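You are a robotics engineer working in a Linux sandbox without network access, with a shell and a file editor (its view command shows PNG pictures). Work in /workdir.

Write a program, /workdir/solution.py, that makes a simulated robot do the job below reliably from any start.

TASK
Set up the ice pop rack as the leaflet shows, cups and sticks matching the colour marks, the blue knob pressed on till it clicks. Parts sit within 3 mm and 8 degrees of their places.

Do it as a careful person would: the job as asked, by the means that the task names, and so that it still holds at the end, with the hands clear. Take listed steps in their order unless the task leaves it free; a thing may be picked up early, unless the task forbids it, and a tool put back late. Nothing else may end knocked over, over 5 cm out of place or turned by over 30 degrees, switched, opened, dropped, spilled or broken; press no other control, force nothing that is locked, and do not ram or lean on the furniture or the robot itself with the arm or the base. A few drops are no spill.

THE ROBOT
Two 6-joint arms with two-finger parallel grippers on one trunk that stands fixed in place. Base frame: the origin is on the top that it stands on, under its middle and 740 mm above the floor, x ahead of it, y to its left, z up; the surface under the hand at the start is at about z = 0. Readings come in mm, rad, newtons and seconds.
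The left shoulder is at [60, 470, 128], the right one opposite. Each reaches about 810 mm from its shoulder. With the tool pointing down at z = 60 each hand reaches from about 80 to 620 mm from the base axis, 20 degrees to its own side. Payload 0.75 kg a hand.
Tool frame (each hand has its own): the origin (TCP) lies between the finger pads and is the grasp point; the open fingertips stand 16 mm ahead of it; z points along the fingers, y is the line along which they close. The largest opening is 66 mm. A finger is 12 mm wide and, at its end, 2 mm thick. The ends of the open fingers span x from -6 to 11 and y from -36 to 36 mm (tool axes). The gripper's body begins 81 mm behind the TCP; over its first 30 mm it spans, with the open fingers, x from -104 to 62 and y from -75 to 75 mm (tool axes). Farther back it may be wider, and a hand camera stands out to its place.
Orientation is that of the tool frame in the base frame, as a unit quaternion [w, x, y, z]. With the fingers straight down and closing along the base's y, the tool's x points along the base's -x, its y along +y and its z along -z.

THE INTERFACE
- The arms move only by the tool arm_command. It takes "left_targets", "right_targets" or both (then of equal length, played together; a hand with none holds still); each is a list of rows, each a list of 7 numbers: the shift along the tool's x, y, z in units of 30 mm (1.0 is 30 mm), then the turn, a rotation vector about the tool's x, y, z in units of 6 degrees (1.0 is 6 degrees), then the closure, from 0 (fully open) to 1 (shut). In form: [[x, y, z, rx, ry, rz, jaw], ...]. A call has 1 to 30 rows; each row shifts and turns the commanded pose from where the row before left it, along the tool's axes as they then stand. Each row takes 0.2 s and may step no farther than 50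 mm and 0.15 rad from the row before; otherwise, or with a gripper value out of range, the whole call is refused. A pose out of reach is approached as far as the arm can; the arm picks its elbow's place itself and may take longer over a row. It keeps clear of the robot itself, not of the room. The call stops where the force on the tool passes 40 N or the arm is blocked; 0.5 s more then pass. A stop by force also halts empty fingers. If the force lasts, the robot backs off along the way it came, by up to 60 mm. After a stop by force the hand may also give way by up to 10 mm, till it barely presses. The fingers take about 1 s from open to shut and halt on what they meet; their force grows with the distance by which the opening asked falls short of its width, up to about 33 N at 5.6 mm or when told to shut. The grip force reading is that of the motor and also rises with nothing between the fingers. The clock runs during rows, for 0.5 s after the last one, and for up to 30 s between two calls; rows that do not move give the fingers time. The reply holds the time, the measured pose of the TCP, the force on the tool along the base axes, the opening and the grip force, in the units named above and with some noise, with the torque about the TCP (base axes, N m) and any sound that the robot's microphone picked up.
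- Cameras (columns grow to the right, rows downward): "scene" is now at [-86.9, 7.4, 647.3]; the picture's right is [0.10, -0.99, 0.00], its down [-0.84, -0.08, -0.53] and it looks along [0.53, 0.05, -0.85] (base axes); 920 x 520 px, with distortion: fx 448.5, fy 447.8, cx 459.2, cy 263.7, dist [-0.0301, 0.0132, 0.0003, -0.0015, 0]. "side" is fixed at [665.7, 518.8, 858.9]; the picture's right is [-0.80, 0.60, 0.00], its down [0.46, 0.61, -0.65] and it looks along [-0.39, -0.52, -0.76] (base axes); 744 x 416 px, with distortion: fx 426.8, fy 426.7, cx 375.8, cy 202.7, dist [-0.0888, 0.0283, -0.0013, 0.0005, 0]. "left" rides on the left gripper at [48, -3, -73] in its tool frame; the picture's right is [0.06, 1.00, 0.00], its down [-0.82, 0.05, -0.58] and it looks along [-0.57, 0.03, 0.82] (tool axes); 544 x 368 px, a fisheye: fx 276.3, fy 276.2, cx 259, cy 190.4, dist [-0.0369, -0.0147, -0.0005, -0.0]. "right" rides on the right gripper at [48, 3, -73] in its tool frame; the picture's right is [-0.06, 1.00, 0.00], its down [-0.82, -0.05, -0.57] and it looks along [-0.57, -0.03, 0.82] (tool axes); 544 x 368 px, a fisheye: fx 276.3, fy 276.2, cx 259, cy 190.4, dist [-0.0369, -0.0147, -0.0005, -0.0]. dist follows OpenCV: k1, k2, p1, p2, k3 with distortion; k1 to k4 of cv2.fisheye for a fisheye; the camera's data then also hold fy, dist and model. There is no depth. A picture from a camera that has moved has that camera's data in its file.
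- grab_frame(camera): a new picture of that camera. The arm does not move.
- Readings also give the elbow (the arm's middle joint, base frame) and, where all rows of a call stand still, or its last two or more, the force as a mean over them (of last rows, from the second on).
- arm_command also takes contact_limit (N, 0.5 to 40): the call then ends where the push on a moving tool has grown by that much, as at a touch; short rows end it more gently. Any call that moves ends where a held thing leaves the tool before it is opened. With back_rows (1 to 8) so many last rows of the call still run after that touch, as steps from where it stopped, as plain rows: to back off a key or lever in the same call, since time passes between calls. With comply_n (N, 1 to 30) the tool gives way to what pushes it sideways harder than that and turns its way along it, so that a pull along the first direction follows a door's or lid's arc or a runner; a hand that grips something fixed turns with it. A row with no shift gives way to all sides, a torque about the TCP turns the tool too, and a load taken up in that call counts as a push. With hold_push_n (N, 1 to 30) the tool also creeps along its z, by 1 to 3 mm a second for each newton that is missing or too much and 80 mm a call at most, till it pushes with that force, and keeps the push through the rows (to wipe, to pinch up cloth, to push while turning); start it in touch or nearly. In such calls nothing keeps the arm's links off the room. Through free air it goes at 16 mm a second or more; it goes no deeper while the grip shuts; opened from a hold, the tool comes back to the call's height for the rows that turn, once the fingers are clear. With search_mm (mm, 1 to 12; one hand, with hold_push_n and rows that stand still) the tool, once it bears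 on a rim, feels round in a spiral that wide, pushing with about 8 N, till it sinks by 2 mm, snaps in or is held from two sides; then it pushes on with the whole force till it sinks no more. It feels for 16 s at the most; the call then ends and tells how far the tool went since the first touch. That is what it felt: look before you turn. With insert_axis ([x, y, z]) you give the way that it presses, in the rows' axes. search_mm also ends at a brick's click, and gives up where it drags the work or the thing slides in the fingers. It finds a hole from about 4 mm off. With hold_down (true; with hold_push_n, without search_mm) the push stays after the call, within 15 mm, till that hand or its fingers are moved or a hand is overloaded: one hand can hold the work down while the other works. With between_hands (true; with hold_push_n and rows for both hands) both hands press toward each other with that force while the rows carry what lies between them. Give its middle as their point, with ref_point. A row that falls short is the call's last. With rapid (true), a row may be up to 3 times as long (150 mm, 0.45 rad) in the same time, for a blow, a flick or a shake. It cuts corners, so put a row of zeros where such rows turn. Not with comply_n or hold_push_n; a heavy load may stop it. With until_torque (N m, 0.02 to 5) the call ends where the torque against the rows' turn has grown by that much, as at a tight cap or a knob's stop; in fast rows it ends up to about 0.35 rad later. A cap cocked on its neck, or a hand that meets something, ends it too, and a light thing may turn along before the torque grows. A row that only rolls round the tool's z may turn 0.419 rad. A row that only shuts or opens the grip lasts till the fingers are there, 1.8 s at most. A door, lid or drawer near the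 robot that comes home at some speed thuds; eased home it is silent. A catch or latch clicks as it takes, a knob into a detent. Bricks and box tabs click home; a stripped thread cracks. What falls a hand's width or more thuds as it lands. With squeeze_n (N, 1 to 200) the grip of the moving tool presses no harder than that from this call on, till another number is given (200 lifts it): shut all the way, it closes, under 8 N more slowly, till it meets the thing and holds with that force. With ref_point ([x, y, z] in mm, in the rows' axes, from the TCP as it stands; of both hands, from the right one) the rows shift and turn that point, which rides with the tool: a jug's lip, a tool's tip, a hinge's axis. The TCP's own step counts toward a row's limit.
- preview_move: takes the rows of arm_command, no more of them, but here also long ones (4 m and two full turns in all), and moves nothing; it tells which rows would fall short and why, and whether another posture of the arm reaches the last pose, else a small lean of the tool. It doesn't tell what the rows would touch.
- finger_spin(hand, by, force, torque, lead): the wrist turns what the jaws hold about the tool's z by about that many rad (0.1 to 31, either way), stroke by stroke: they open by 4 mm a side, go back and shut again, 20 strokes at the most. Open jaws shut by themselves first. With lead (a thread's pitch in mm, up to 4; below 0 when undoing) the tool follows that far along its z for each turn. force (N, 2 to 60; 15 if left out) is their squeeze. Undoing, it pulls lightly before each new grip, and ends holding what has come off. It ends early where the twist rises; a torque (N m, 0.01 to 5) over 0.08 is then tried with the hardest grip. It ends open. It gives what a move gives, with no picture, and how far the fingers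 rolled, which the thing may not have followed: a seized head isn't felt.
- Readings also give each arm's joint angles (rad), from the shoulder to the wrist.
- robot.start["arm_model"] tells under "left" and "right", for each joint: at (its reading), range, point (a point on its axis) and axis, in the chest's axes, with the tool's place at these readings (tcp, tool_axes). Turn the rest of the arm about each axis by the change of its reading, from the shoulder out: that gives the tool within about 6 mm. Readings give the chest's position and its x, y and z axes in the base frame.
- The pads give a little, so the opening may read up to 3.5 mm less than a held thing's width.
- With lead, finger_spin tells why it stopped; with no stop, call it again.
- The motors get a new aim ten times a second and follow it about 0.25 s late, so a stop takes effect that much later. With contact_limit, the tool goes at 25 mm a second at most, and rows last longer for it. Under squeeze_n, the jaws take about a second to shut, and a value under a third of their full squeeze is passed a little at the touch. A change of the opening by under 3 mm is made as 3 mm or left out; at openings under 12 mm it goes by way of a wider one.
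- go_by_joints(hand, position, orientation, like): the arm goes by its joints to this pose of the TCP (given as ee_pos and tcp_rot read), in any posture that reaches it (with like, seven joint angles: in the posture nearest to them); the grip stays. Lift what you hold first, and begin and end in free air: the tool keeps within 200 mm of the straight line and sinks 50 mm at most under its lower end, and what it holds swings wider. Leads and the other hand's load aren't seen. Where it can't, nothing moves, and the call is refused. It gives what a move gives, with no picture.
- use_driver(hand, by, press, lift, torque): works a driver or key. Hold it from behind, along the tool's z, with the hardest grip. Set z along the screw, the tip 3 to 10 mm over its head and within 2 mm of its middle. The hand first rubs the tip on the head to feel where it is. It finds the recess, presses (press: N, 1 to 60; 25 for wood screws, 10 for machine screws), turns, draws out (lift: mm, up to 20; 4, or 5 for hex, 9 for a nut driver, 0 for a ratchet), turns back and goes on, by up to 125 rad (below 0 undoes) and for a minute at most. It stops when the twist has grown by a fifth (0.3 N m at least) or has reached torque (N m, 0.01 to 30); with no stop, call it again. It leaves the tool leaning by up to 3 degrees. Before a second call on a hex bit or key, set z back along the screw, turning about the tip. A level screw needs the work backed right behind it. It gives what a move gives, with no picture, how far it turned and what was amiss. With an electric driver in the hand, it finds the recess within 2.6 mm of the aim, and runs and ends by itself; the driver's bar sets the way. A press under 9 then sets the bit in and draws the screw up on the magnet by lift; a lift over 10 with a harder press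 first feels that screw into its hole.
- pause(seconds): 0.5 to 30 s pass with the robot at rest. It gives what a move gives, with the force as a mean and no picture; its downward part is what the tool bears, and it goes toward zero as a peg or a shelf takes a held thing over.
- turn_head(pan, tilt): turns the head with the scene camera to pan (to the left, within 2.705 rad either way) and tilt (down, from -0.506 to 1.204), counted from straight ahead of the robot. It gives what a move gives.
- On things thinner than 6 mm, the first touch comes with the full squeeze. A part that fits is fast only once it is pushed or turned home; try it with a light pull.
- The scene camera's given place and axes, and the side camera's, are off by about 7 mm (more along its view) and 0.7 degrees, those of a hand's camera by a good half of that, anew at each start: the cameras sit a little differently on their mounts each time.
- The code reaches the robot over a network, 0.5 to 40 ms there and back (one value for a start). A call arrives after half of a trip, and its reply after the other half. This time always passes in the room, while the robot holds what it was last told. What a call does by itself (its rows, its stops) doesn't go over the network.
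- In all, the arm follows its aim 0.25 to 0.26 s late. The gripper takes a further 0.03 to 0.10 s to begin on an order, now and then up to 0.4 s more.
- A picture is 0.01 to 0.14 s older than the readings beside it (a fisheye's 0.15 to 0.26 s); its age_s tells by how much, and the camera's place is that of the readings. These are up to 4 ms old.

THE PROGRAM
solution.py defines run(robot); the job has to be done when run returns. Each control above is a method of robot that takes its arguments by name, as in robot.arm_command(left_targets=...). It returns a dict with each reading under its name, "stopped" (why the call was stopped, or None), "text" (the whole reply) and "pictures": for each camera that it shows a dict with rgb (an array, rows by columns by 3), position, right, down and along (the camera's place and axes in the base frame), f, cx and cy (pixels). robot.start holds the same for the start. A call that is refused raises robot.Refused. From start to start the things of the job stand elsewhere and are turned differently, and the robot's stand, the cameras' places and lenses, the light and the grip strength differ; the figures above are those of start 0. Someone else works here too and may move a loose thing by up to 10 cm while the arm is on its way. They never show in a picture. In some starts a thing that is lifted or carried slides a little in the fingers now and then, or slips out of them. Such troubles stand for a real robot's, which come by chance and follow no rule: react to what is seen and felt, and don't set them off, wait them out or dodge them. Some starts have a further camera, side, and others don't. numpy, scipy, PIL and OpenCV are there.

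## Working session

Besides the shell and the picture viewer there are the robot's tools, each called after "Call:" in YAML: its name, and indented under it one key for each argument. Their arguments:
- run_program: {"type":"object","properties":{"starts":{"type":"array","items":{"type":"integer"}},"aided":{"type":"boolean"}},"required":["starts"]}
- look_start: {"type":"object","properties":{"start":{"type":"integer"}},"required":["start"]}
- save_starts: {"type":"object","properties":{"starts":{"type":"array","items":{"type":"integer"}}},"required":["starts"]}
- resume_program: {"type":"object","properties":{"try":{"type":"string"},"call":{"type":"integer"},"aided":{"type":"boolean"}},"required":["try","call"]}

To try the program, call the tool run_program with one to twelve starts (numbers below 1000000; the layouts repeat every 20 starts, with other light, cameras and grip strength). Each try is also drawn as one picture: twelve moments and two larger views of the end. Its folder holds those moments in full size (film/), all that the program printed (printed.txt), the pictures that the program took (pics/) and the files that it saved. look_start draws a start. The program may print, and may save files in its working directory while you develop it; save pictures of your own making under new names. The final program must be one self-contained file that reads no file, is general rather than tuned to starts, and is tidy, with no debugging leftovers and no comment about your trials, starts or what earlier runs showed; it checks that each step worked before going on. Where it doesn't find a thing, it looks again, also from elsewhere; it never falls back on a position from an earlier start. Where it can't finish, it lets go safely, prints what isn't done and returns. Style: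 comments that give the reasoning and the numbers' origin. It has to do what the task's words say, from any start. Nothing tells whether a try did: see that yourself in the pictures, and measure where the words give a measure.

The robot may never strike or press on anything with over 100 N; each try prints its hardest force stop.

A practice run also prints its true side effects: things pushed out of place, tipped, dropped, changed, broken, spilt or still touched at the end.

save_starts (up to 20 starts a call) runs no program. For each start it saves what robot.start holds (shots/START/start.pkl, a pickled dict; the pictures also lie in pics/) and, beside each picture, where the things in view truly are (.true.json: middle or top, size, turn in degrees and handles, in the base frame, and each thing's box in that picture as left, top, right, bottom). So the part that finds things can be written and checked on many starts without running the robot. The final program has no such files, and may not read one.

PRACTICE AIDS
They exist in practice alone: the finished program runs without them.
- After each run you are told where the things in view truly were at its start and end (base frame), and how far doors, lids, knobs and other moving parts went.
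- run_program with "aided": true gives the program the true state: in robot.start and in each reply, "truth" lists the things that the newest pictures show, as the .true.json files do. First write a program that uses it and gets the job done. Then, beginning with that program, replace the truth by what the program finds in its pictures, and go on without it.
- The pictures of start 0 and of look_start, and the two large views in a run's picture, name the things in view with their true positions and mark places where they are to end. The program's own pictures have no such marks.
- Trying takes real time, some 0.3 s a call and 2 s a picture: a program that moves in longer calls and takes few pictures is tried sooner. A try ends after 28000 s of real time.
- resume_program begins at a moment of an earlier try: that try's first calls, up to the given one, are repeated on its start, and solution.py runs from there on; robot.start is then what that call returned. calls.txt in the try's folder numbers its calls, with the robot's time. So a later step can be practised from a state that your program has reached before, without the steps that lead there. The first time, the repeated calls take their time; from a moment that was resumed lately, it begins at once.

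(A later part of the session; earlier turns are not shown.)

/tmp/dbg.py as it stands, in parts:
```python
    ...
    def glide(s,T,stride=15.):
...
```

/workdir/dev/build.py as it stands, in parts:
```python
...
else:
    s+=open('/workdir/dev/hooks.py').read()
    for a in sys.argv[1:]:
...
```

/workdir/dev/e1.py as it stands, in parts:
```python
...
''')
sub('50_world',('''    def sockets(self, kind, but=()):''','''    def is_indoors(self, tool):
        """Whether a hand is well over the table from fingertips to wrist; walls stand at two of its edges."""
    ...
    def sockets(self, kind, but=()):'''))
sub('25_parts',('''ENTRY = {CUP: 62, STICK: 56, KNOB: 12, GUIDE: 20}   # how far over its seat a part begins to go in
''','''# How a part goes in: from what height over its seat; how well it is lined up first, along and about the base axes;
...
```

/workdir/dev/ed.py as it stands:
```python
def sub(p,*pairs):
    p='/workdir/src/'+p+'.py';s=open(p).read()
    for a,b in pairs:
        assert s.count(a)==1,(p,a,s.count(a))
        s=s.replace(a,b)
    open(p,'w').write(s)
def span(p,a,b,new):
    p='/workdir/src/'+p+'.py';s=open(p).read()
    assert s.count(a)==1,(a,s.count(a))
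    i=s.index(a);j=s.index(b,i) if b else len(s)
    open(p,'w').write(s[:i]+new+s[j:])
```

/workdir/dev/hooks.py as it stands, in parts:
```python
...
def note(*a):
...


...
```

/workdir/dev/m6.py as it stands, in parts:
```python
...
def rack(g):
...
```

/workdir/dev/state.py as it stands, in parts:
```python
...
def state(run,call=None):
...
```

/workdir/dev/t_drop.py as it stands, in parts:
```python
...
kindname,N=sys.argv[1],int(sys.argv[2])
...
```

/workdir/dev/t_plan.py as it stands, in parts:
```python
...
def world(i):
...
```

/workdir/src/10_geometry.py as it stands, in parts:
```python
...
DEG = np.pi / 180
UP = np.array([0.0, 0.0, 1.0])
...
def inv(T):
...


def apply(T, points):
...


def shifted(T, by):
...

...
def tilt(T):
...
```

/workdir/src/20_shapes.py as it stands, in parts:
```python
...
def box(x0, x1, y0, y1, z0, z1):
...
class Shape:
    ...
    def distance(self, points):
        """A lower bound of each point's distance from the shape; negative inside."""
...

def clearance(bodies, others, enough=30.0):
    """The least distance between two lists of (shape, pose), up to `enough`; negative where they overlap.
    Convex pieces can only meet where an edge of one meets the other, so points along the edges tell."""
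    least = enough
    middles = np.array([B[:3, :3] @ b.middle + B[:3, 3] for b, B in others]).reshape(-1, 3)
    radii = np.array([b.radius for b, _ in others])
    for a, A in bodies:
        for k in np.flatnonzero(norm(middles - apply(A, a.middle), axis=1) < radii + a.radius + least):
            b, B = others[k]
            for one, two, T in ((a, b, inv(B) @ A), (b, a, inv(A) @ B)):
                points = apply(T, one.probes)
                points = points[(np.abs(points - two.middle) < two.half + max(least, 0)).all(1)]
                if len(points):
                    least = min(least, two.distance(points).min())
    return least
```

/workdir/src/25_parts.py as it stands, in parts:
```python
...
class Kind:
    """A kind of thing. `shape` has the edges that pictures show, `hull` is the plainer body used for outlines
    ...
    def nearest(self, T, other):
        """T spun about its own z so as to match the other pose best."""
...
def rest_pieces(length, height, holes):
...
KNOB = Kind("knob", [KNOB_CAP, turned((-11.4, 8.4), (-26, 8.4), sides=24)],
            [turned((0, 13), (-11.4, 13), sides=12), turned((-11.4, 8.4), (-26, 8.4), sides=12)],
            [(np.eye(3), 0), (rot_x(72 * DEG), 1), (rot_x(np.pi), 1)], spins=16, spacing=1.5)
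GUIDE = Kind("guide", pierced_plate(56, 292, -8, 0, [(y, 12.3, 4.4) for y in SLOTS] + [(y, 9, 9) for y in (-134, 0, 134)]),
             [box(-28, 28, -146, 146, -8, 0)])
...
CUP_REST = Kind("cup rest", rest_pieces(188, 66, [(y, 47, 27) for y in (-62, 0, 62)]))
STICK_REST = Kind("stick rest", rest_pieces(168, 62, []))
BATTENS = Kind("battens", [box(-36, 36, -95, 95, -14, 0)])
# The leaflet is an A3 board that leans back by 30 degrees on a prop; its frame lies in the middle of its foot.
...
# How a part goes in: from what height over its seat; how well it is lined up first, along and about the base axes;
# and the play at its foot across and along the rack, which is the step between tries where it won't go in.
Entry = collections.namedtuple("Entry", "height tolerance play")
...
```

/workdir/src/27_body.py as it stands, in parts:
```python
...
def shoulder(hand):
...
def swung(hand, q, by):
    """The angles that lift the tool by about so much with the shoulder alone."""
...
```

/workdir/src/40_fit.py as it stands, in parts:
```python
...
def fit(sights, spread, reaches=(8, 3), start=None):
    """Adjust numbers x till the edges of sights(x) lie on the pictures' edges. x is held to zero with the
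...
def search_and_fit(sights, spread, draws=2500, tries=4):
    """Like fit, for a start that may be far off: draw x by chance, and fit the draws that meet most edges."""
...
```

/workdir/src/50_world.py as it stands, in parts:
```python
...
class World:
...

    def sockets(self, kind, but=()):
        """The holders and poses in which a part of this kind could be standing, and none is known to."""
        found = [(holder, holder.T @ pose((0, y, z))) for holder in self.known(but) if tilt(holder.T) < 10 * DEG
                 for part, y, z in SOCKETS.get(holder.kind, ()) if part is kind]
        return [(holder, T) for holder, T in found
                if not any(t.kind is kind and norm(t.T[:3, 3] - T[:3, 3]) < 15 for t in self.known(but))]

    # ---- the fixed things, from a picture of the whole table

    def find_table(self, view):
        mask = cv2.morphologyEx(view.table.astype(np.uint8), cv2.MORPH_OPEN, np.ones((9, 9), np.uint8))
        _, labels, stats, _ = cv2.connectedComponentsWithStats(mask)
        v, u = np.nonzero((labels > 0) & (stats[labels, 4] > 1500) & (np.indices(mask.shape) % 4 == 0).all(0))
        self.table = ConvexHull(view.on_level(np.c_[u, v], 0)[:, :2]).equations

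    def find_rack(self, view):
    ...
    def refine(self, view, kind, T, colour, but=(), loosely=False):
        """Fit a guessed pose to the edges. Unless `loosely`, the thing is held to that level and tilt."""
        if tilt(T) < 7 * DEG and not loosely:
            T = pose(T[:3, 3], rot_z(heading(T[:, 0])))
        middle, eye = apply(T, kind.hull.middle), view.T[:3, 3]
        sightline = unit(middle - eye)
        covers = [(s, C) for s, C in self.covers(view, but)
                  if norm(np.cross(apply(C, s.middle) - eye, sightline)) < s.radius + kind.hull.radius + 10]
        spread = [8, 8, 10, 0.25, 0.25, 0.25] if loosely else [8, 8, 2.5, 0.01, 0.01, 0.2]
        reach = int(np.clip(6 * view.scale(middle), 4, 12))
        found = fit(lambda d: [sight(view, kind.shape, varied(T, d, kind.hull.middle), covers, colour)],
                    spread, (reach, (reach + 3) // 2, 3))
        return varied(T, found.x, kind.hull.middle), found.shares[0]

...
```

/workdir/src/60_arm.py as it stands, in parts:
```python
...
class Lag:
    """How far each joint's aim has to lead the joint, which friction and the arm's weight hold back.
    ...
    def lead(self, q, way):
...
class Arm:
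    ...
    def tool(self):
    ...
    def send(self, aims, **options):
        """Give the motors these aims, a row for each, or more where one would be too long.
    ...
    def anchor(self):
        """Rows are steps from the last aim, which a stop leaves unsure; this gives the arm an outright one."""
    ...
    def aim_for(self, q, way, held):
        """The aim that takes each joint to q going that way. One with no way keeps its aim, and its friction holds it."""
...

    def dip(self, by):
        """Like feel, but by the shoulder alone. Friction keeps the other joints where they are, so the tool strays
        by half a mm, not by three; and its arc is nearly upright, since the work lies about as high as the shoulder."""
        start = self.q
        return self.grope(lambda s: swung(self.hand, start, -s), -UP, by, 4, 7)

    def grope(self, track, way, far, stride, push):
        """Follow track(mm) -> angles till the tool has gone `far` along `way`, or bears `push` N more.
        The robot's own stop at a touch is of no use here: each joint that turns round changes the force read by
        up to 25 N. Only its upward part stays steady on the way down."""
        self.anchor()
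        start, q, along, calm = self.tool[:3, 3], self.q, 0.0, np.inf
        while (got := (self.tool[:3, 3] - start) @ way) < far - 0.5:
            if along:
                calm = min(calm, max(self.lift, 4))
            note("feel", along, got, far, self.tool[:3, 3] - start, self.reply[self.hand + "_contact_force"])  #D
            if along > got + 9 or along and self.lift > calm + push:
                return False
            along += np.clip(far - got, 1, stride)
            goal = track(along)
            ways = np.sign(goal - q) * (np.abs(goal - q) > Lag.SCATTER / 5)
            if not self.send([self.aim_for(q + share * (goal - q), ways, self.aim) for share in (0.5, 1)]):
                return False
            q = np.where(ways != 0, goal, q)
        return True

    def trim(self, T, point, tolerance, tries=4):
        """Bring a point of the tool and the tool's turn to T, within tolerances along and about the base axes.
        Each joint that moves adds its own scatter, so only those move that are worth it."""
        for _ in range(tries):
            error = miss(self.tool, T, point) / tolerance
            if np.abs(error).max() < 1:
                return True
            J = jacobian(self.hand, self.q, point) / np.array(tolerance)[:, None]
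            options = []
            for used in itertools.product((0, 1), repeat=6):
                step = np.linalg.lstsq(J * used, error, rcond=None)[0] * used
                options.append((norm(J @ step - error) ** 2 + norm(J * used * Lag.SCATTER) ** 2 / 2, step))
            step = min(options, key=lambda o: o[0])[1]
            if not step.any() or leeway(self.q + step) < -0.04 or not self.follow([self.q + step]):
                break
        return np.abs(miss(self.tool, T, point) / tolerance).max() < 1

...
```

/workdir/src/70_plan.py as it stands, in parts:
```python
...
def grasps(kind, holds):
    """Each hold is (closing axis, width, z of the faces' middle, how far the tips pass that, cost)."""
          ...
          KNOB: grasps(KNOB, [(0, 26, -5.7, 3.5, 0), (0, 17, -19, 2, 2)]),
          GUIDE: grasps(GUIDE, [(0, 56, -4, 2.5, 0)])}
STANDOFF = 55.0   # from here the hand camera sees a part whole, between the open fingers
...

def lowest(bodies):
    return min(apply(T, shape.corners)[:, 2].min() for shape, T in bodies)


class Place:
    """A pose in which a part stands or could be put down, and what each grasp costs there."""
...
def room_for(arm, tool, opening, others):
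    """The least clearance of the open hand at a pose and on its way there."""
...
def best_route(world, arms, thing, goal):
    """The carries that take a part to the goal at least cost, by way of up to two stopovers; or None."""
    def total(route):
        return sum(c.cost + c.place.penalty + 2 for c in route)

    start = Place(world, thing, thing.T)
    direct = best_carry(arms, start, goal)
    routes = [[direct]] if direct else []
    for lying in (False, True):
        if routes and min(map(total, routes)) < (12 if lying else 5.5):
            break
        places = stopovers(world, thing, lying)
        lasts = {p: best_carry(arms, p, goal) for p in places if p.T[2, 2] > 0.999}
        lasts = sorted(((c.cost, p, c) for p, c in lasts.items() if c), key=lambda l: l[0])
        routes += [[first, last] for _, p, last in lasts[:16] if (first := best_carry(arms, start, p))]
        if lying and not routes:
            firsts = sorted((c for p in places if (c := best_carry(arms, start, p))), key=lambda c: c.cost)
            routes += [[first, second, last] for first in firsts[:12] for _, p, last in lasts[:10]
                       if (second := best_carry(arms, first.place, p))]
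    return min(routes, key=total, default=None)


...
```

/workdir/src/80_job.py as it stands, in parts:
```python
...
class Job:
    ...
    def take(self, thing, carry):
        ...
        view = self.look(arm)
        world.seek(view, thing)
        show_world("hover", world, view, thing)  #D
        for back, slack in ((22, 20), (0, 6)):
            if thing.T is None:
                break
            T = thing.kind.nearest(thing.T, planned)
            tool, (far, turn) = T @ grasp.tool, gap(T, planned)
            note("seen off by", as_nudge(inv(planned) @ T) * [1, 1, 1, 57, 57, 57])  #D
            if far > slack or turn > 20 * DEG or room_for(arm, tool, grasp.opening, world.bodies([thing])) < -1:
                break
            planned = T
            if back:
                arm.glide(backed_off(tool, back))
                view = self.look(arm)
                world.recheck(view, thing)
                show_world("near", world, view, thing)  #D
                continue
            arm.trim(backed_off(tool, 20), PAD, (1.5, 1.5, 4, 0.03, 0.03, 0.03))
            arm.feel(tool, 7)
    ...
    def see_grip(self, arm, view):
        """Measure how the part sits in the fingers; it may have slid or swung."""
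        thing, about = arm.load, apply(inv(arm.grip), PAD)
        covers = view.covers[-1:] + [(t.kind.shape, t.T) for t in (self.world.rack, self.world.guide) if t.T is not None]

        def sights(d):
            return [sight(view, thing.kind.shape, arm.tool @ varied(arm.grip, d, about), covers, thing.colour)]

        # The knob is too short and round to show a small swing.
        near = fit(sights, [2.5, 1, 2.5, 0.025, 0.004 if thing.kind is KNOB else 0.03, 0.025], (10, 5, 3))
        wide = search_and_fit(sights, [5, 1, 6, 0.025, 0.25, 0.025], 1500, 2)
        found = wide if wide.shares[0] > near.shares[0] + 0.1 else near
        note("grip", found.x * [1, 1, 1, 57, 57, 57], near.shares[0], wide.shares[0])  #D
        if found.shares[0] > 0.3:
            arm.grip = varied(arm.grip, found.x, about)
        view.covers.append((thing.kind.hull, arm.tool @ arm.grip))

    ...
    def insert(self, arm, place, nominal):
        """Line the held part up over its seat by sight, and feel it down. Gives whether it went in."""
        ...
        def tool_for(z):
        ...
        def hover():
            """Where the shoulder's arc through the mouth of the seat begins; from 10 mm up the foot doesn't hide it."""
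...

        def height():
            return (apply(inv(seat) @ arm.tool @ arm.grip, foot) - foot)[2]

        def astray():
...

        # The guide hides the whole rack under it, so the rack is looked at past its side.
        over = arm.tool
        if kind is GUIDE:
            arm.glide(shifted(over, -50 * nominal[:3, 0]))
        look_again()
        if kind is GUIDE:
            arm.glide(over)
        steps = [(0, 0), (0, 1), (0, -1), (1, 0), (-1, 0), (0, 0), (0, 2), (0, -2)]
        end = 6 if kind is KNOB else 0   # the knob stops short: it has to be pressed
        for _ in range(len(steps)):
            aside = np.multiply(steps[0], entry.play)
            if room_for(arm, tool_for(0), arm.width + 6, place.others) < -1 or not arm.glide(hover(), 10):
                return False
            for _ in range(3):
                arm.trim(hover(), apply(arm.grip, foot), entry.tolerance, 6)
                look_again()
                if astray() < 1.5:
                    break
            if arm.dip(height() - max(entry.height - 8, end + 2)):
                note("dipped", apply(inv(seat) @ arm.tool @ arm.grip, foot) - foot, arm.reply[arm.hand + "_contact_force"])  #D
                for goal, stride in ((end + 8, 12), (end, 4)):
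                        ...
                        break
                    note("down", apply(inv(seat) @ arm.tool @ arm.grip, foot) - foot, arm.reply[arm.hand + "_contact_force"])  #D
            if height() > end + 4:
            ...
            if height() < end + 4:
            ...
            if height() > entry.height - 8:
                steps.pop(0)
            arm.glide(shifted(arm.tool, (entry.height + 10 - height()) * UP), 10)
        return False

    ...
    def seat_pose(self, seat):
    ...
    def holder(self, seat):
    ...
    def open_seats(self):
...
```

```bash
cd /workdir; awk -F'[][ ]' '$2>=48 && $2<=125' runs/014_start12/notes.txt | cut -c1-170
```

```text
[48 124s] holder [ 0.05  0.41  0.99  0.18 -0.09  0.06] 0.70 [0.06 0.07 0.14]
[48 124s] share 0.82
[48 124s] check the red cup [ 0.15 -0.72 -0.22] 0.54 0.55 0.88
[48 124s] ===== the yellow cup [ 63.69 258.08  35.53] 70 [('left', 52, -10, 1.6)]
[50 128s] hover [ 62.34 256.18  38.01] tilt 0 true off [-2.66 -2.82  1.01] 0
[50 128s] seen off by [ 1.43 -1.38  2.5  -0.45 -0.26  0.25]
[52 130s] near [ 62.25 256.11  37.86] tilt 0 true off [-2.75 -2.89  0.86] 0
[52 130s] seen off by [ 0.09 -0.02 -0.15 -0.12  0.05  0.04]
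[52 130s] feel 0.00 0.00 21.01 [0. 0. 0.] [-1.9, -0.9, 6.3]
[53 132s] feel 7.00 7.23 21.01 [ 1.05  0.31 -7.15] [-2.0, -1.3, 6.9]
[54 132s] feel 14.00 14.53 21.01 [  1.72   0.76 -14.42] [-0.6, -1.3, 6.1]
[55 134s] at grasp [ 0.27 -1.06  0.05  0.04 -0.13 -0.61]
[56 135s] width 50.80 [-0.13 -0.85  0.25  0.03 -0.13 -0.49]
[60 146s] grip [-0.17  0.16 -0.19 -0.38  0.49  0.36] 0.75 0.75
[60 146s] holder [ 0.63 -1.1   0.5   0.53 -0.45  0.04] 0.81 [0.12 0.14 0.26]
[63 149s] grip [ 0.04  0.05 -0.17 -0.19 -0.14 -0.03] 0.73 0.73
[63 149s] holder [ 0.15 -0.35  0.44  0.03 -0.5   0.12] 0.78 [0.11 0.1  0.2 ]
[63 149s] error [-1.26 -0.61  0.07 -0.63 -0.26 -0.28]
[63 149s] feel 0.00 0.00 18.02 [0. 0. 0.] [4.4, -7.2, -1.6]
[64 150s] feel 4.00 0.58 18.02 [ 1.61 -0.01 -0.58] [-5.8, 7.2, 0.0]
[65 151s] feel 8.00 4.18 18.02 [ 2.02  0.08 -4.18] [-0.6, 1.5, 2.8]
[66 152s] feel 12.00 8.87 18.02 [ 1.93  0.27 -8.87] [-13.7, 18.0, -6.4]
[67 153s] feel 16.00 9.18 18.02 [ 2.84 -0.82 -9.18] [7.9, -9.1, 12.9]
[67 153s] held back [-4.35  0.4  62.76] [7.9, -9.1, 12.9]
[68 153s] grip [-0.   -0.01  0.05  0.19 -0.01 -0.01] 0.75 0.75
[68 153s] holder [ 0.4  -0.38  0.47 -0.23 -0.41  0.1 ] 0.80 [0.1  0.09 0.18]
[71 156s] grip [ 0.06 -0.05 -0.04  0.36  0.41  0.18] 0.71 0.71
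[71 156s] holder [-0.35 -0.47 -0.03  0.06 -0.26  0.04] 0.81 [0.1  0.11 0.21]
[71 156s] error [-0.57  0.77 -1.06  0.52  0.66  0.19]
[71 156s] feel 0.00 0.00 19.15 [0. 0. 0.] [10.2, -12.2, 1.3]
[72 157s] feel 4.00 3.88 19.15 [-0.38 -0.51 -3.88] [2.4, -2.3, 4.9]
[73 158s] feel 8.00 7.65 19.15 [-0.97 -0.63 -7.65] [2.7, -4.1, 5.3]
[74 159s] feel 12.00 9.54 19.15 [-0.86 -1.03 -9.54] [-11.9, 17.5, -2.4]
[75 160s] feel 16.00 9.54 19.15 [-0.86 -1.13 -9.54] [-7.6, 12.0, 3.8]
[76 161s] feel 20.00 9.54 19.15 [-0.86 -1.43 -9.54] [-5.7, 11.7, 8.0]
[76 161s] held back [ 0.62  6.98 63.54] [-5.7, 11.7, 8.0]
[77 161s] grip [-0.09  0.01  0.02 -0.13 -0.59 -0.09] 0.75 0.75
[77 161s] holder [ 0.24 -0.06  0.14 -0.13 -0.2   0.2 ] 0.82 [0.1  0.09 0.19]
[80 164s] grip [-0.    0.    0.12 -0.07  0.18 -0.01] 0.76 0.77
[80 164s] holder [-0.02 -0.61  0.67  0.28 -0.51  0.  ] 0.80 [0.1  0.11 0.2 ]
[80 164s] error [ 0.38  0.02  1.75  0.51 -0.47 -0.14]
[80 164s] feel 0.00 0.00 16.35 [0. 0. 0.] [14.6, -21.1, 4.8]
[81 165s] feel 4.00 3.76 16.35 [ 0.22  0.08 -3.76] [2.5, -2.8, 6.3]
[82 166s] feel 8.00 7.55 16.35 [ 0.23  0.06 -7.55] [-13.4, 16.1, -3.0]
[83 167s] feel 12.00 7.55 16.35 [ 0.54 -0.33 -7.55] [-6.5, 8.6, 3.6]
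[84 168s] feel 16.00 7.55 16.35 [ 0.64 -0.43 -7.55] [-2.9, 2.9, 10.7]
[85 169s] feel 20.00 7.55 16.35 [ 0.64 -0.43 -7.55] [-6.0, 7.3, 9.8]
[85 169s] held back [-0.16 -3.56 62.77] [-6.0, 7.3, 9.8]
[86 169s] grip [ 0.02 -0.01 -0.1   0.28  0.08  0.1 ] 0.73 0.73
[86 169s] holder [-0.12 -0.56  0.93  0.02 -0.33  0.03] 0.80 [0.1  0.11 0.18]
[89 171s] grip [ 0.01 -0.03 -0.02  0.13 -0.02  0.03] 0.72 0.72
[89 171s] holder [ 0.32 -1.07  0.41  0.69 -0.45  0.13] 0.76 [0.11 0.12 0.21]
[89 171s] error [ 0.16  0.2  -0.85  0.85  0.27  0.12]
[89 171s] feel 0.00 0.00 18.95 [0. 0. 0.] [14.7, -20.5, 5.5]
[90 173s] feel 4.00 1.88 18.95 [-0.29 -0.31 -1.88] [-0.5, 0.3, 2.0]
[91 174s] feel 8.00 9.65 18.95 [-1.09  0.86 -9.65] [-13.7, 17.7, -6.8]
[92 174s] feel 12.00 9.58 18.95 [ 0.03 -0.53 -9.58] [-2.3, 4.3, 3.3]
[93 175s] feel 16.00 9.58 18.95 [ 0.03 -0.53 -9.58] [-9.4, 13.2, 1.4]
[94 176s] feel 20.00 9.66 18.95 [ 0.13 -0.73 -9.66] [-11.9, 16.7, 3.0]
[94 176s] held back [ 4.87  0.63 63.18] [-11.9, 16.7, 3.0]
[95 176s] grip [-0.01  0.01 -0.02 -0.01 -0.21 -0.05] 0.75 0.75
[95 176s] holder [ 0.45 -0.34  0.27  0.19  0.09  0.1 ] 0.80 [0.1  0.09 0.18]
[98 179s] grip [ 0.03  0.05 -0.04 -0.42  0.3  -0.02] 0.74 0.73
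[98 179s] holder [-0.04 -0.76  0.91 -0.05 -0.32  0.05] 0.79 [0.1  0.11 0.2 ]
[98 179s] error [ 0.63 -0.78 -0.47  0.25 -1.03 -0.29]
[98 179s] feel 0.00 0.00 18.58 [0. 0. 0.] [-12.7, 15.2, -4.8]
[99 180s] feel 4.00 0.61 18.58 [ 1.22 -0.99 -0.61] [-6.4, 5.7, 0.2]
[100 181s] feel 8.00 1.71 18.58 [ 1.93 -1.59 -1.71] [2.3, -2.7, 6.7]
[101 182s] feel 12.00 8.09 18.58 [ 1.94 -1.41 -8.09] [1.2, 0.1, 4.4]
[102 183s] feel 16.00 9.97 18.58 [ 2.35 -2.41 -9.97] [-13.9, 17.8, -2.5]
[103 184s] feel 20.00 9.97 18.58 [ 2.45 -2.41 -9.97] [-7.1, 8.7, 3.6]
[103 184s] held back [-6.22  1.8  62.54] [-7.1, 8.7, 3.6]
[104 184s] grip [-0.03 -0.02  0.05  0.23 -0.27 -0.04] 0.75 0.75
[104 184s] holder [ 0.1   0.    0.5  -0.25 -0.13  0.1 ] 0.81 [0.1  0.09 0.18]
[107 187s] grip [-0.01 -0.03  0.01  0.11  0.05  0.04] 0.75 0.75
[107 187s] holder [-0.19 -0.54  0.65  0.23 -0.37  0.15] 0.77 [0.1  0.12 0.2 ]
[107 187s] error [-0.87  0.16  1.3   0.54 -0.49 -0.08]
[107 187s] feel 0.00 0.00 16.79 [0. 0. 0.] [16.7, -20.5, 5.8]
[108 188s] feel 4.00 5.06 16.79 [-0.1   0.4  -5.06] [-1.3, 3.2, 2.3]
[109 189s] feel 8.00 8.64 16.79 [-0.08 -0.21 -8.64] [3.0, -4.1, 5.3]
[110 190s] feel 12.00 15.72 16.79 [ -1.37   0.56 -15.72] [-12.2, 16.2, -4.6]
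[111 191s] feel 13.07 15.64 16.79 [ -1.07  -0.23 -15.64] [2.4, -2.1, 5.3]
[112 192s] feel 14.22 15.94 16.79 [ -0.97  -0.43 -15.94] [-0.2, 0.9, 3.0]
[113 193s] dipped [ 0.76 -0.57 52.32] [-8.5, 11.6, -1.8]
[113 193s] feel 0.00 0.00 44.32 [0. 0. 0.] [-8.5, 11.6, -1.8]
[114 194s] feel 12.00 14.29 44.32 [ -0.02   0.06 -14.3 ] [3.0, -4.1, 4.6]
[115 195s] feel 24.00 25.26 44.32 [  0.44   0.65 -25.26] [4.1, -4.8, 5.1]
[116 196s] feel 36.00 36.18 44.32 [  0.02   1.04 -36.19] [3.2, -3.9, 5.7]
[117 197s] feel 44.14 43.40 44.32 [  1.17  -0.26 -43.39] [2.4, -3.4, 4.3]
[118 198s] down [-0.28  0.23  7.41] [2.6, -2.7, 6.1]
[118 198s] feel 0.00 0.00 7.44 [0. 0. 0.] [2.6, -2.7, 6.1]
[119 198s] feel 4.00 4.08 7.44 [ 0.13 -0.11 -4.1 ] [3.5, -3.2, 5.4]
[120 199s] feel 7.36 6.42 7.44 [ 0.17 -0.13 -6.45] [7.4, -11.0, 12.2]
[121 200s] feel 8.38 6.53 7.44 [ 0.27 -0.03 -6.55] [6.8, -9.8, 13.9]
[124 203s] holder [ 0.03 -0.44  1.17 -0.12 -0.52 -0.01] 0.80 [0.09 0.1  0.13]
[124 203s] share 0.84
[124 203s] check the yellow cup [ 0.09 -0.75  0.05] 0.73 -0.18 0.53
[124 203s] ===== the green cup [477.98 242.41  35.28] 32 [('left', 52, 20, 1.7)]
```

```bash
cd /workdir; awk -F'[][ ]' '$2>=365 && $2<=445' runs/014_start16/notes.txt | cut -c1-170
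```

```text
[365 534s] at grasp [-0.3   0.07  0.48  0.11  0.07  0.24]
[366 535s] width 22.80 [-0.21  0.17  1.58  0.11  0.07  0.24]
[369 541s] grip [-0.23 -0.09  0.14  0.09  0.35  0.54] 0.63 0.63
[369 541s] holder [ 0.91  0.46  1.47 -0.15 -0.01 -0.07] 0.90 [0.4  0.32 0.89]
[373 544s] grip [-0.05 -0.02 -0.05  0.01 -0.04  0.15] 0.64 0.64
[373 544s] holder [ 0.67  0.9   1.18 -0.04 -0.03 -0.28] 0.86 [0.43 0.64 1.17]
[373 544s] error [-0.33  0.46 -0.65  0.09  0.09  0.11]
[373 544s] feel 0.00 0.00 18.63 [0. 0. 0.] [3.3, 4.1, -2.8]
[374 546s] feel 4.00 2.60 18.63 [-0.37  0.61 -2.6 ] [2.8, 4.3, 7.4]
[375 547s] feel 8.00 8.75 18.63 [-0.04  1.05 -8.75] [-2.7, -3.2, 1.9]
[376 548s] feel 12.00 10.54 18.63 [  0.39   1.35 -10.54] [0.8, 1.6, 9.2]
[377 548s] feel 16.00 10.54 18.63 [  0.49   1.35 -10.54] [-4.6, -6.1, 5.8]
[378 549s] feel 20.00 10.45 18.63 [  0.58   1.55 -10.45] [-12.8, -15.5, 2.6]
[378 549s] held back [-0.15 -0.77 56.16] [-12.8, -15.5, 2.6]
[379 549s] grip [ 0.05 -0.01 -0.02  0.08  0.08  0.11] 0.66 0.66
[379 549s] holder [ 0.98  0.48  1.56  0.05 -0.   -0.05] 0.89 [0.4 0.4 0.9]
[383 553s] grip [-0.03 -0.01 -0.03 -0.09 -0.17 -0.13] 0.65 0.65
[383 553s] holder [ 0.84  0.11  1.26 -0.01 -0.01 -0.26] 0.88 [0.43 0.44 0.94]
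[383 553s] error [-0.52 -0.77  0.4   0.12  0.19  0.13]
[385 555s] grip [-0.04 -0.    0.03  0.02 -0.16 -0.01] 0.65 0.66
[385 555s] holder [ 0.9   0.11  1.58  0.06 -0.01 -0.24] 0.86 [0.4  0.4  0.91]
[385 555s] error [ 0.18 -0.35  0.53  0.05  0.24  0.07]
[385 555s] feel 0.00 0.00 17.44 [0. 0. 0.] [10.6, 14.1, 1.3]
[386 556s] feel 4.00 3.11 17.44 [-0.97  0.52 -3.11] [3.8, 4.3, 7.2]
[387 557s] feel 8.00 9.46 17.44 [-0.63  0.56 -9.46] [-4.1, -6.9, -0.3]
[388 558s] feel 12.00 9.76 17.44 [-0.63  0.56 -9.76] [-5.9, -7.4, 3.6]
[389 558s] feel 16.00 9.76 17.44 [-0.63  0.66 -9.76] [-5.2, -6.8, 5.1]
[390 560s] feel 20.00 9.77 17.44 [-0.34  0.86 -9.77] [-9.6, -13.2, 5.6]
[390 560s] held back [ 1.27  0.72 55.65] [-9.6, -13.2, 5.6]
[391 560s] grip [ 0.05 -0.01  0.1  -0.05  0.64 -0.1 ] 0.61 0.61
[391 560s] holder [ 0.8   0.66  1.06 -0.19 -0.03 -0.01] 0.88 [0.42 0.3  0.94]
[398 566s] grip [ 0.1   0.1  -0.29  0.25 -0.48  0.05] 0.65 0.66
[398 566s] holder [ 0.96  0.93  1.15 -0.05 -0.02 -0.17] 0.87 [0.42 0.72 1.27]
[398 566s] error [-0.49 -0.03  0.32 -0.32  0.22  0.05]
[398 566s] feel 0.00 0.00 17.65 [0. 0. 0.] [10.9, 13.2, 1.2]
[399 568s] feel 4.00 7.06 17.65 [-0.07 -0.05 -7.06] [-5.9, -8.3, -1.7]
[400 568s] feel 8.00 9.26 17.65 [ 0.56  0.15 -9.26] [-1.6, -0.8, 2.5]
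[401 569s] feel 12.00 9.26 17.65 [ 0.67  0.15 -9.26] [-10.9, -13.3, -1.5]
[402 570s] feel 16.00 9.66 17.65 [ 0.77  0.45 -9.66] [-1.4, -3.5, 7.9]
[403 571s] feel 20.00 9.64 17.65 [ 0.88  0.44 -9.64] [-2.2, -2.6, 10.1]
[403 571s] held back [-0.58 -1.68 55.98] [-2.2, -2.6, 10.1]
[404 571s] grip [-0.18 -0.02 -0.61  0.17 -0.63  0.3 ] 0.62 0.63
[404 571s] holder [-0.11 -0.26  1.47  0.    0.05 -0.11] 0.82 [0.41 0.42 0.91]
[412 579s] grip [-0.1  -0.07  0.35 -0.01  0.59  0.17] 0.64 0.64
[412 579s] holder [-0.22 -0.66  1.49 -0.    0.04 -0.03] 0.88 [0.44 0.57 1.09]
[412 579s] error [ 0.11  0.05 -1.05  0.66 -0.24  0.58]
[412 579s] feel 0.00 0.00 19.02 [0. 0. 0.] [-13.9, -15.7, -5.4]
[413 580s] feel 4.00 1.80 19.02 [ 0.51  0.9  -1.8 ] [-9.5, -12.2, -2.9]
[414 581s] feel 8.00 6.93 19.02 [ 1.23  2.93 -6.93] [-15.2, -18.5, -7.3]
[415 582s] feel 12.00 8.53 19.02 [ 1.84  3.73 -8.53] [-0.1, -1.9, 3.0]
[416 584s] feel 16.00 11.25 19.02 [  1.66   3.85 -11.25] [-4.7, -6.8, 2.3]
[417 584s] feel 20.00 11.24 19.02 [  1.77   3.94 -11.24] [-5.8, -7.6, 2.4]
[418 585s] feel 24.00 11.24 19.02 [  1.87   4.04 -11.24] [-5.7, -9.5, 5.2]
[418 585s] held back [ 2.35 -3.69 55.78] [-5.7, -9.5, 5.2]
[419 585s] grip [ 0.1   0.06 -0.23  0.18 -0.22  0.1 ] 0.63 0.64
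[419 585s] holder [-0.07 -0.55  1.38 -0.01  0.04 -0.06] 0.81 [0.42 0.58 1.08]
[424 590s] grip [-0.1   0.03  0.2  -0.05  0.34 -0.24] 0.65 0.65
[424 590s] holder [-0.16 -0.68  1.26 -0.06 -0.01  0.03] 0.89 [0.42 0.51 1.03]
[424 590s] error [-0.18  0.2   0.61  0.3   0.1  -0.78]
[424 590s] feel 0.00 0.00 17.35 [0. 0. 0.] [7.4, 9.6, -1.1]
[425 591s] feel 4.00 7.06 17.35 [-0.06 -0.26 -7.06] [0.0, 0.2, 3.1]
[426 592s] feel 8.00 9.37 17.35 [-0.24 -0.35 -9.37] [-6.6, -7.4, 0.9]
[427 593s] feel 12.00 9.27 17.35 [-0.14 -0.25 -9.27] [-9.7, -11.8, 2.5]
[428 594s] feel 16.00 9.28 17.35 [ 0.05 -0.04 -9.28] [-12.9, -15.2, 3.6]
[429 595s] feel 20.00 9.28 17.35 [ 0.15 -0.04 -9.28] [-6.7, -7.5, 11.0]
[429 595s] held back [-3.41  0.89 56.06] [-6.7, -7.5, 11.0]
[430 595s] grip [-0.02  0.01  0.07  0.12  0.25  0.2 ] 0.60 0.59
[430 595s] holder [ 0.07 -0.49  1.3   0.07  0.03 -0.27] 0.90 [0.39 0.34 0.84]
[433 598s] grip [ 0.07 -0.02 -0.13 -0.12 -0.2  -0.11] 0.64 0.64
[433 598s] holder [-0.71 -0.29  1.04 -0.05  0.06 -0.13] 0.84 [0.42 0.78 1.33]
[433 598s] error [-0.42  0.39 -1.18 -0.11 -0.03  0.03]
[433 598s] feel 0.00 0.00 19.14 [0. 0. 0.] [16.9, 19.4, 5.6]
[434 599s] feel 4.00 4.31 19.14 [-0.36  0.41 -4.31] [3.1, 4.0, 6.9]
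[435 600s] feel 8.00 11.96 19.14 [ -0.72   0.76 -11.96] [-8.3, -11.3, -3.3]
[436 601s] feel 12.00 15.59 19.14 [ -0.5    0.88 -15.59] [-6.5, -8.7, -1.9]
[437 602s] dipped [ 0.65  0.5  48.01] [-6.1, -8.3, -1.0]
[437 602s] feel 0.00 0.00 40.00 [0. 0. 0.] [-6.1, -8.3, -1.0]
[438 603s] feel 12.00 12.90 40.00 [ -0.06   0.01 -12.9 ] [2.5, 2.8, 4.6]
[439 604s] feel 24.00 23.92 40.00 [ -0.47   0.53 -23.92] [4.3, 3.4, 7.3]
[440 604s] feel 36.00 35.64 40.00 [  0.26   0.94 -35.63] [3.1, 4.3, 6.5]
[441 605s] down [ 0.1  -0.46  5.57] [3.3, 3.2, 5.5]
[441 605s] feel 0.00 0.00 5.61 [0. 0. 0.] [3.3, 3.2, 5.5]
[442 606s] feel 4.00 4.63 5.61 [ 0.06 -0.5  -4.6 ] [2.7, 3.0, 5.8]
[443 607s] down [0.34 0.14 0.46] [2.4, 2.7, 6.6]
[445 611s] ===== the yellow stick [383.2  -20.59  81.51] 70 [('left', 24, 20, 0.6)]
```

```bash
cd /workdir/dev; cat > /tmp/e.py <<'E'
import sys;sys.path.insert(0,'/workdir/dev')
from ed import *
sub('25_parts',
('BATTENS = Kind("battens", [box(-36, 36, -95, 95, -14, 0)])',
 'BATTENS = Kind("battens", [box(-12, 12, -83, 83, -14, 0)] + [box(-36, 36, s * 83, s * 95, -14, 0) for s in (-1, 1)])'),
('STICK_REST = Kind("stick rest", rest_pieces(168, 62, []))',
 'STICK_REST = Kind("stick rest", rest_pieces(168, 62, [(y, 12.3, 4.4) for y in (-52, 0, 52)]), rest_pieces(168, 62, []))'),
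("# and the play at its foot across and along the rack, which is the step between tries where it won't go in.",
 "# and the play at its foot across and along the rack."))
sub('50_world',
('''        spread = [8, 8, 10, 0.25, 0.25, 0.25] if loosely else [8, 8, 2.5, 0.01, 0.01, 0.2]
''','''        # From as far as the head a thing's height can't be told from its distance.
        spread = [8, 8, 10, 0.25, 0.25, 0.25] if loosely else [8, 8, 2.5 if view.fisheye else 0.1, 0.01, 0.01, 0.2]
'''),
('''    # ---- the fixed things, from''','''    def settled(self, thing):
        """Where a thing has to be, given what bears it. A picture may put it some mm into that, which is more
        than the fingers have to spare."""
        for _, T in self.sockets(thing.kind, [thing]):
            if norm(T[:3, 3] - thing.T[:3, 3]) < 12 and tilt(thing.T) < 7 * DEG:
                return thing.kind.nearest(T, thing.T)
        bodies = [(thing.kind.hull, shifted(thing.T, lift * UP)) for lift in range(9)]
        bodies = [body for body in bodies if lowest([body]) > -0.5] or bodies[-1:]
        return next((body for body in bodies if clearance([body], self.bodies([thing]), 0) > -0.5), bodies[0])[1]

    # ---- the fixed things, from'''))
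sub('70_plan',
('''def lowest(bodies):
    return min(apply(T, shape.corners)[:, 2].min() for shape, T in bodies)


''',''),
('GUIDE: grasps(GUIDE, [(0, 56, -4, 2.5, 0)])}','GUIDE: grasps(GUIDE, [(0, 56, -4, 7, 0), (0, 56, -4, 2.5, 1)])}'),
('start = Place(world, thing, thing.T)','start = Place(world, thing, world.settled(thing))'))
sub('20_shapes',
('''def clearance(bodies''','''def lowest(bodies):
    return min(apply(T, shape.corners)[:, 2].min() for shape, T in bodies)


def clearance(bodies'''))
span('60_arm','    def dip(self, by):','    def trim(','''    def dip(self, by):
        """Like feel, but by the shoulder alone, and with the first 9 mm in one go. Friction keeps the other joints
        where they are, so the tool strays by half a mm, not by three; and its arc is nearly upright, since the work
        lies about as high as the shoulder."""
        start = self.q
        return self.grope(lambda s: swung(self.hand, start, -s), -UP, by, 4, 7, along=5)

    def grope(self, track, way, far, stride, push, along=0.0):
        """Follow track(mm) -> angles till the tool has gone `far` along `way`, or bears `push` N more, or trails by 9 mm.
        The robot's own stop at a touch is of no use here: each joint that turns round changes the force read by
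        up to 25 N. Only its upward part stays steady on the way down, at 4 to 10 N."""
        self.anchor()
        start, q, got, calm = self.tool[:3, 3], self.q, 0.0, 10.0
        # A joint that is to stay is aimed at the middle of its friction's band, where it is safest from jolts.
        held = self.angles + self.lag.lead(q, np.zeros(6))
        while got < far - 0.5:
            along += np.clip(far - got, 1, stride)
            goal = track(along)
            ways = np.sign(goal - q) * (np.abs(goal - q) > Lag.SCATTER / 5)
            if not self.send([self.aim_for(q + share * (goal - q), ways, held) for share in (0.3, 0.7, 1)]):
                return False
            q, held = np.where(ways != 0, goal, q), self.aim
            got, calm = (self.tool[:3, 3] - start) @ way, min(calm, max(self.lift, 4))
            note("feel", along, got, far, self.tool[:3, 3] - start, self.reply[self.hand + "_contact_force"])  #D
            if along > got + 9 or self.lift > calm + push:
                break
        return got >= far - 0.5

''')
sub('80_job',
('''room_for(arm, tool, grasp.opening, world.bodies([thing])) < -1:
                break
''','''room < -1:
                break
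'''),
('''            note("seen off by"''','''            room = room_for(arm, thing.kind.nearest(world.settled(thing), T) @ grasp.tool, grasp.opening, world.bodies([thing]))
            note("seen off by"'''),
('''        near = fit(sights, [2.5, 1, 2.5, 0.025, 0.004 if thing.kind is KNOB else 0.03, 0.025], (10, 5, 3))
        wide = search_and_fit(sights, [5, 1, 6, 0.025, 0.25, 0.025], 1500, 2)
''','''        swing = 0.004 if thing.kind is KNOB else 0.03
        near = fit(sights, [2.5, 1, 2.5, 0.025, swing, 0.025], (10, 5, 3))
        wide = search_and_fit(sights, [5, 1, 6, 0.025, 8 * swing, 0.025], 1500, 2)
'''),
('''        steps = [(0, 0), (0, 1), (0, -1), (1, 0), (-1, 0), (0, 0), (0, 2), (0, -2)]
''','''        # The seat lies a mm or so from where it is seen. Each miss tells where it is not, and the next aim
        # is the spot with the most belief within the play.
        spots = np.array(list(itertools.product(np.arange(-5, 5.1, 0.5), repeat=2)))
        belief = (1 + (spots ** 2).sum(1) / 4) ** -3
        covered = np.exp(-(((spots[:, None] - spots) / entry.play) ** 2).sum(2))
'''),
('''        for _ in range(len(steps)):
            aside = np.multiply(steps[0], entry.play)
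            if room_for(arm, tool_for(0), arm.width + 6, place.others) < -1 or not arm.glide(hover(), 10):
''','''        for _ in range(10):
            aside = spots[np.argmax(covered @ belief)]
            note("aside", aside)  #D
            # A part that has slid up in the grip may be let go of 3 mm early.
            room = room_for(arm, shifted(nominal, 3 * UP) @ inv(arm.grip), arm.width + 6, place.others)
            if room < -1 or not arm.glide(hover(), 10):
'''),
('''        def height():
            return (apply(inv(seat) @ arm.tool @ arm.grip, foot) - foot)[2]
''','''        def offset():
            return apply(inv(seat) @ arm.tool @ arm.grip, foot) - foot

        def height():
            return offset()[2]
'''),
('''                steps.pop(0)
''','''                belief *= np.where((np.abs(spots - offset()[:2]) < 0.8 * np.array(entry.play)).all(1), 0.1, 1)
'''))
E
python /tmp/e.py; cat t_drop.py; cat > /tmp/t.py <<'E'
import sys;sys.path.insert(0,'/workdir/dev')
from state import *
for r in ('14/10','14/17','14/12'):
    job=state(r);w=job.world;seat=job.open_seats()[0]
    for t in w.loose:
        if (t.kind,t.colour)==seat[:2] and not t.home and t.T is not None:
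            route=best_route(w,job.arms,t,Place(w,t,job.seat_pose(seat),job.holder(seat)))
            print(r,t,t.middle,w.settled(t)[:3,3]-t.T[:3,3],route and [(c.arm.hand,c.grasp.width,round(c.grasp.lean/DEG),c.grasp.cost,round(c.cost,1)) for c in route])
E
python /tmp/t.py
```

```text
# python t_drop.py kind N layouts... : routes for a part that has fallen somewhere between its start and its seat
import sys,time
from t_plan import *
kindname,N=sys.argv[1],int(sys.argv[2])
for i in map(int,sys.argv[3:]):
    w,arms=world(i);rng=np.random.default_rng(i)
    seats=[(CUP,c,y,12,w.rack) for c,y in zip(w.marks,SLOTS)]+[(GUIDE,'pale',0,20,w.rack),(KNOB,'blue',0,46,w.guide)]+[(STICK,c,y,48,w.guide) for c,y in zip(w.marks,SLOTS)]
    for kind,c,y,z,holder in seats:
        ts=[t for t in w.loose if t.kind is kind and t.colour==c and not t.home];T=w.rack.T@pose((0,y,z))
        t=max(ts,key=lambda t:t.middle[1])
        if kind.name==kindname:
            a=t.middle[:2]
            for k in range(N):
                while 1:
                    xy=a+(T[:2,3]-a)*rng.uniform()+rng.normal(0,40,2)
                    R=kind.lies[rng.choice({'stick':[0],'cup':[1,1,1,2,3],'knob':[1,1,2],'guide':[0]}[kindname])][0]
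                    t.T=kind.resting(rot_z(rng.uniform(0,7))@R,xy)
                    room=clearance([t.body],w.bodies([t]),60)
                    if room>1: break
                t0=time.time();r=best_route(w,arms,t,Place(w,t,T,holder))
                print(i,y,np.round(xy),f'tilt {tilt(t.T)/DEG:.0f} head {heading(t.T[:,2])/DEG:.0f} room {room:.0f} {time.time()-t0:.0f}s','NONE' if not r else ' > '.join(f"{c.arm.hand[0]}{c.grasp.width}@{c.grasp.lean/DEG:.0f}->{c.place.holder.kind.name if c.place.holder else round(tilt(c.end)/DEG)}" for c in r)+f'({sum(c.cost for c in r):.0f})',flush=True)
        t.T=T;t.home=True
14/10 the guide [273.71 -87.64  16.02] [0. 0. 3.] [('right', 56, 10, 0, np.float64(0.3))]
14/17 the guide [222.94  -7.76  13.75] [0. 0. 5.] [('left', 56, 10, 0, np.float64(0.1))]
14/12 the red cup [371.41 287.54  36.45] [-3.05 -1.73  3.28] [('left', 52, 0, 0, np.float64(1.0)), ('right', 52, 0, 0, np.float64(1.0))]
```

```bash
cd /workdir/dev; cat t_plan.py; (python t_drop.py stick 2 1 > /tmp/d1 &  python t_drop.py stick 2 15 > /tmp/d2; wait); cat /tmp/d1 /tmp/d2
```

```text
import sys,time
from lib import *
from t_survey import NAMES
RACKS={0:(327,-50),1:(378,-51),2:(380,-50),3:(380,50),4:(330,0),5:(380,-50),6:(380,-50),7:(330,-100),8:(380,-50),9:(380,-50),10:(380,-50),11:(380,-50),12:(380,-50),13:(380,-150),14:(330,50),15:(380,50),16:(380,50),17:(330,0),18:(380,50),19:(380,0)}
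class Rb: 
    def __init__(s,st): s.start=st
def world(i):
    s=start(i);w=World()
    v=View(s['pictures']['scene'],[(STAND,np.eye(4))]+[b for h in SIDES for b in arm_bodies(h,joints_read(h,s),66)])
    w.find_table(v);w.find_rack(v);w.find_leaflet(v);w.update(v);w.rack.T=pose((*RACKS[i],74))
    for t in w.pops+[w.knob,w.guide]: t.T=None
    for t in truth(i):
        k=next((v for n,v in NAMES.items() if t['name'].endswith(n)),None)
        if k is None: continue
        if 'rest' in k:
            x=min([x for x in w.rests if x.kind.name==k],key=lambda x:60 if x.T is None else norm(x.middle-t['centre']))
        else: x=next(x for x in w.loose if x.kind.name==k and x.T is None and (k not in('cup','stick') or t['name'].startswith(x.colour)))
        R=rot_z((t['yaw']-90)*DEG)@rot_x(t['tilt']*DEG);x.T=pose(t['centre']-R@x.kind.hull.middle,R)
    return w,[Arm(Rb(s),h) for h in SIDES]
if __name__=='__main__':
  for i in map(int,sys.argv[1:]):
    w,arms=world(i);out=[];t0=time.time()
    seats=[(CUP,c,y,12,w.rack) for c,y in zip(w.marks,SLOTS)]+[(GUIDE,'pale',0,20,w.rack),(KNOB,'blue',0,46,w.guide)]+[(STICK,c,y,48,w.guide) for c,y in zip(w.marks,SLOTS)]
    for kind,c,y,z,holder in seats:
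        ts=[t for t in w.loose if t.kind is kind and t.colour==c and not t.home];T=w.rack.T@pose((0,y,z))
        t=max(ts,key=lambda t:t.middle[1])
        r=best_route(w,arms,t,Place(w,t,T,holder))
        out.append(kind.name[0]+':'+('NONE' if not r else '>'.join(f"{c.arm.hand[0]}{c.grasp.width}@{c.grasp.lean/DEG:.0f}" for c in r)+f'({sum(c.cost for c in r):.0f})'))
        t.T=T;t.home=True
    print(i,f'{time.time()-t0:.0f}s',*out,flush=True)
1 108 [455. -94.] tilt 90 head -70 room 15 2s NONE
1 108 [ 444. -266.] tilt 90 head 15 room 10 2s NONE
1 70 [ 471. -105.] tilt 90 head 160 room 5 3s r24@110->90 > l24@50->guide > r24@20->guide(14)
1 70 [482. -11.] tilt 90 head -74 room 43 0s r24@-50->guide > r24@20->guide(13)
1 32 [ 314. -320.] tilt 90 head -115 room 7 2s NONE
1 32 [313. -45.] tilt 90 head 175 room 1 0s r24@50->guide(10)
1 -32 [ 308. -332.] tilt 90 head -117 room 19 2s NONE
1 -32 [ 309. -336.] tilt 90 head 60 room 23 2s NONE
1 -70 [ 446. -288.] tilt 90 head -48 room 21 2s NONE
1 -70 [ 408. -255.] tilt 90 head 172 room 15 3s NONE
1 -108 [ 307. -333.] tilt 90 head -50 room 44 1s r24@50->guide(10)
1 -108 [ 274. -346.] tilt 90 head 13 room 22 3s NONE
15 108 [450. -28.] tilt 90 head -72 room 9 3s NONE
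15 108 [489. -93.] tilt 90 head -112 room 25 3s NONE
15 70 [510. -59.] tilt 90 head -71 room 49 4s r24@80->90 > r24@50->guide > l24@10->guide(13)
15 70 [ 401. -155.] tilt 90 head -21 room 16 4s r24@90->90 > r24@50->guide > l24@10->guide(10)
15 32 [335. -87.] tilt 90 head -172 room 1 0s r24@50->guide(9)
15 32 [ 301. -153.] tilt 90 head -9 room 3 3s NONE
15 -32 [ 279. -154.] tilt 90 head 24 room 8 3s NONE
15 -32 [ 348. -232.] tilt 90 head -6 room 34 4s r24@80->90 > r24@50->guide > r24@20->guide(11)
15 -70 [ 549. -247.] tilt 90 head 180 room 44 3s NONE
15 -70 [ 559. -167.] tilt 90 head -82 room 10 3s NONE
15 -108 [ 320. -147.] tilt 90 head 175 room 16 3s NONE
15 -108 [ 371. -265.] tilt 90 head -20 room 44 4s r24@90->90 > r24@50->stick rest > r24@10->guide(10)
```

```bash
cd /workdir; python dev/build.py
```

```text
2087 lines
```

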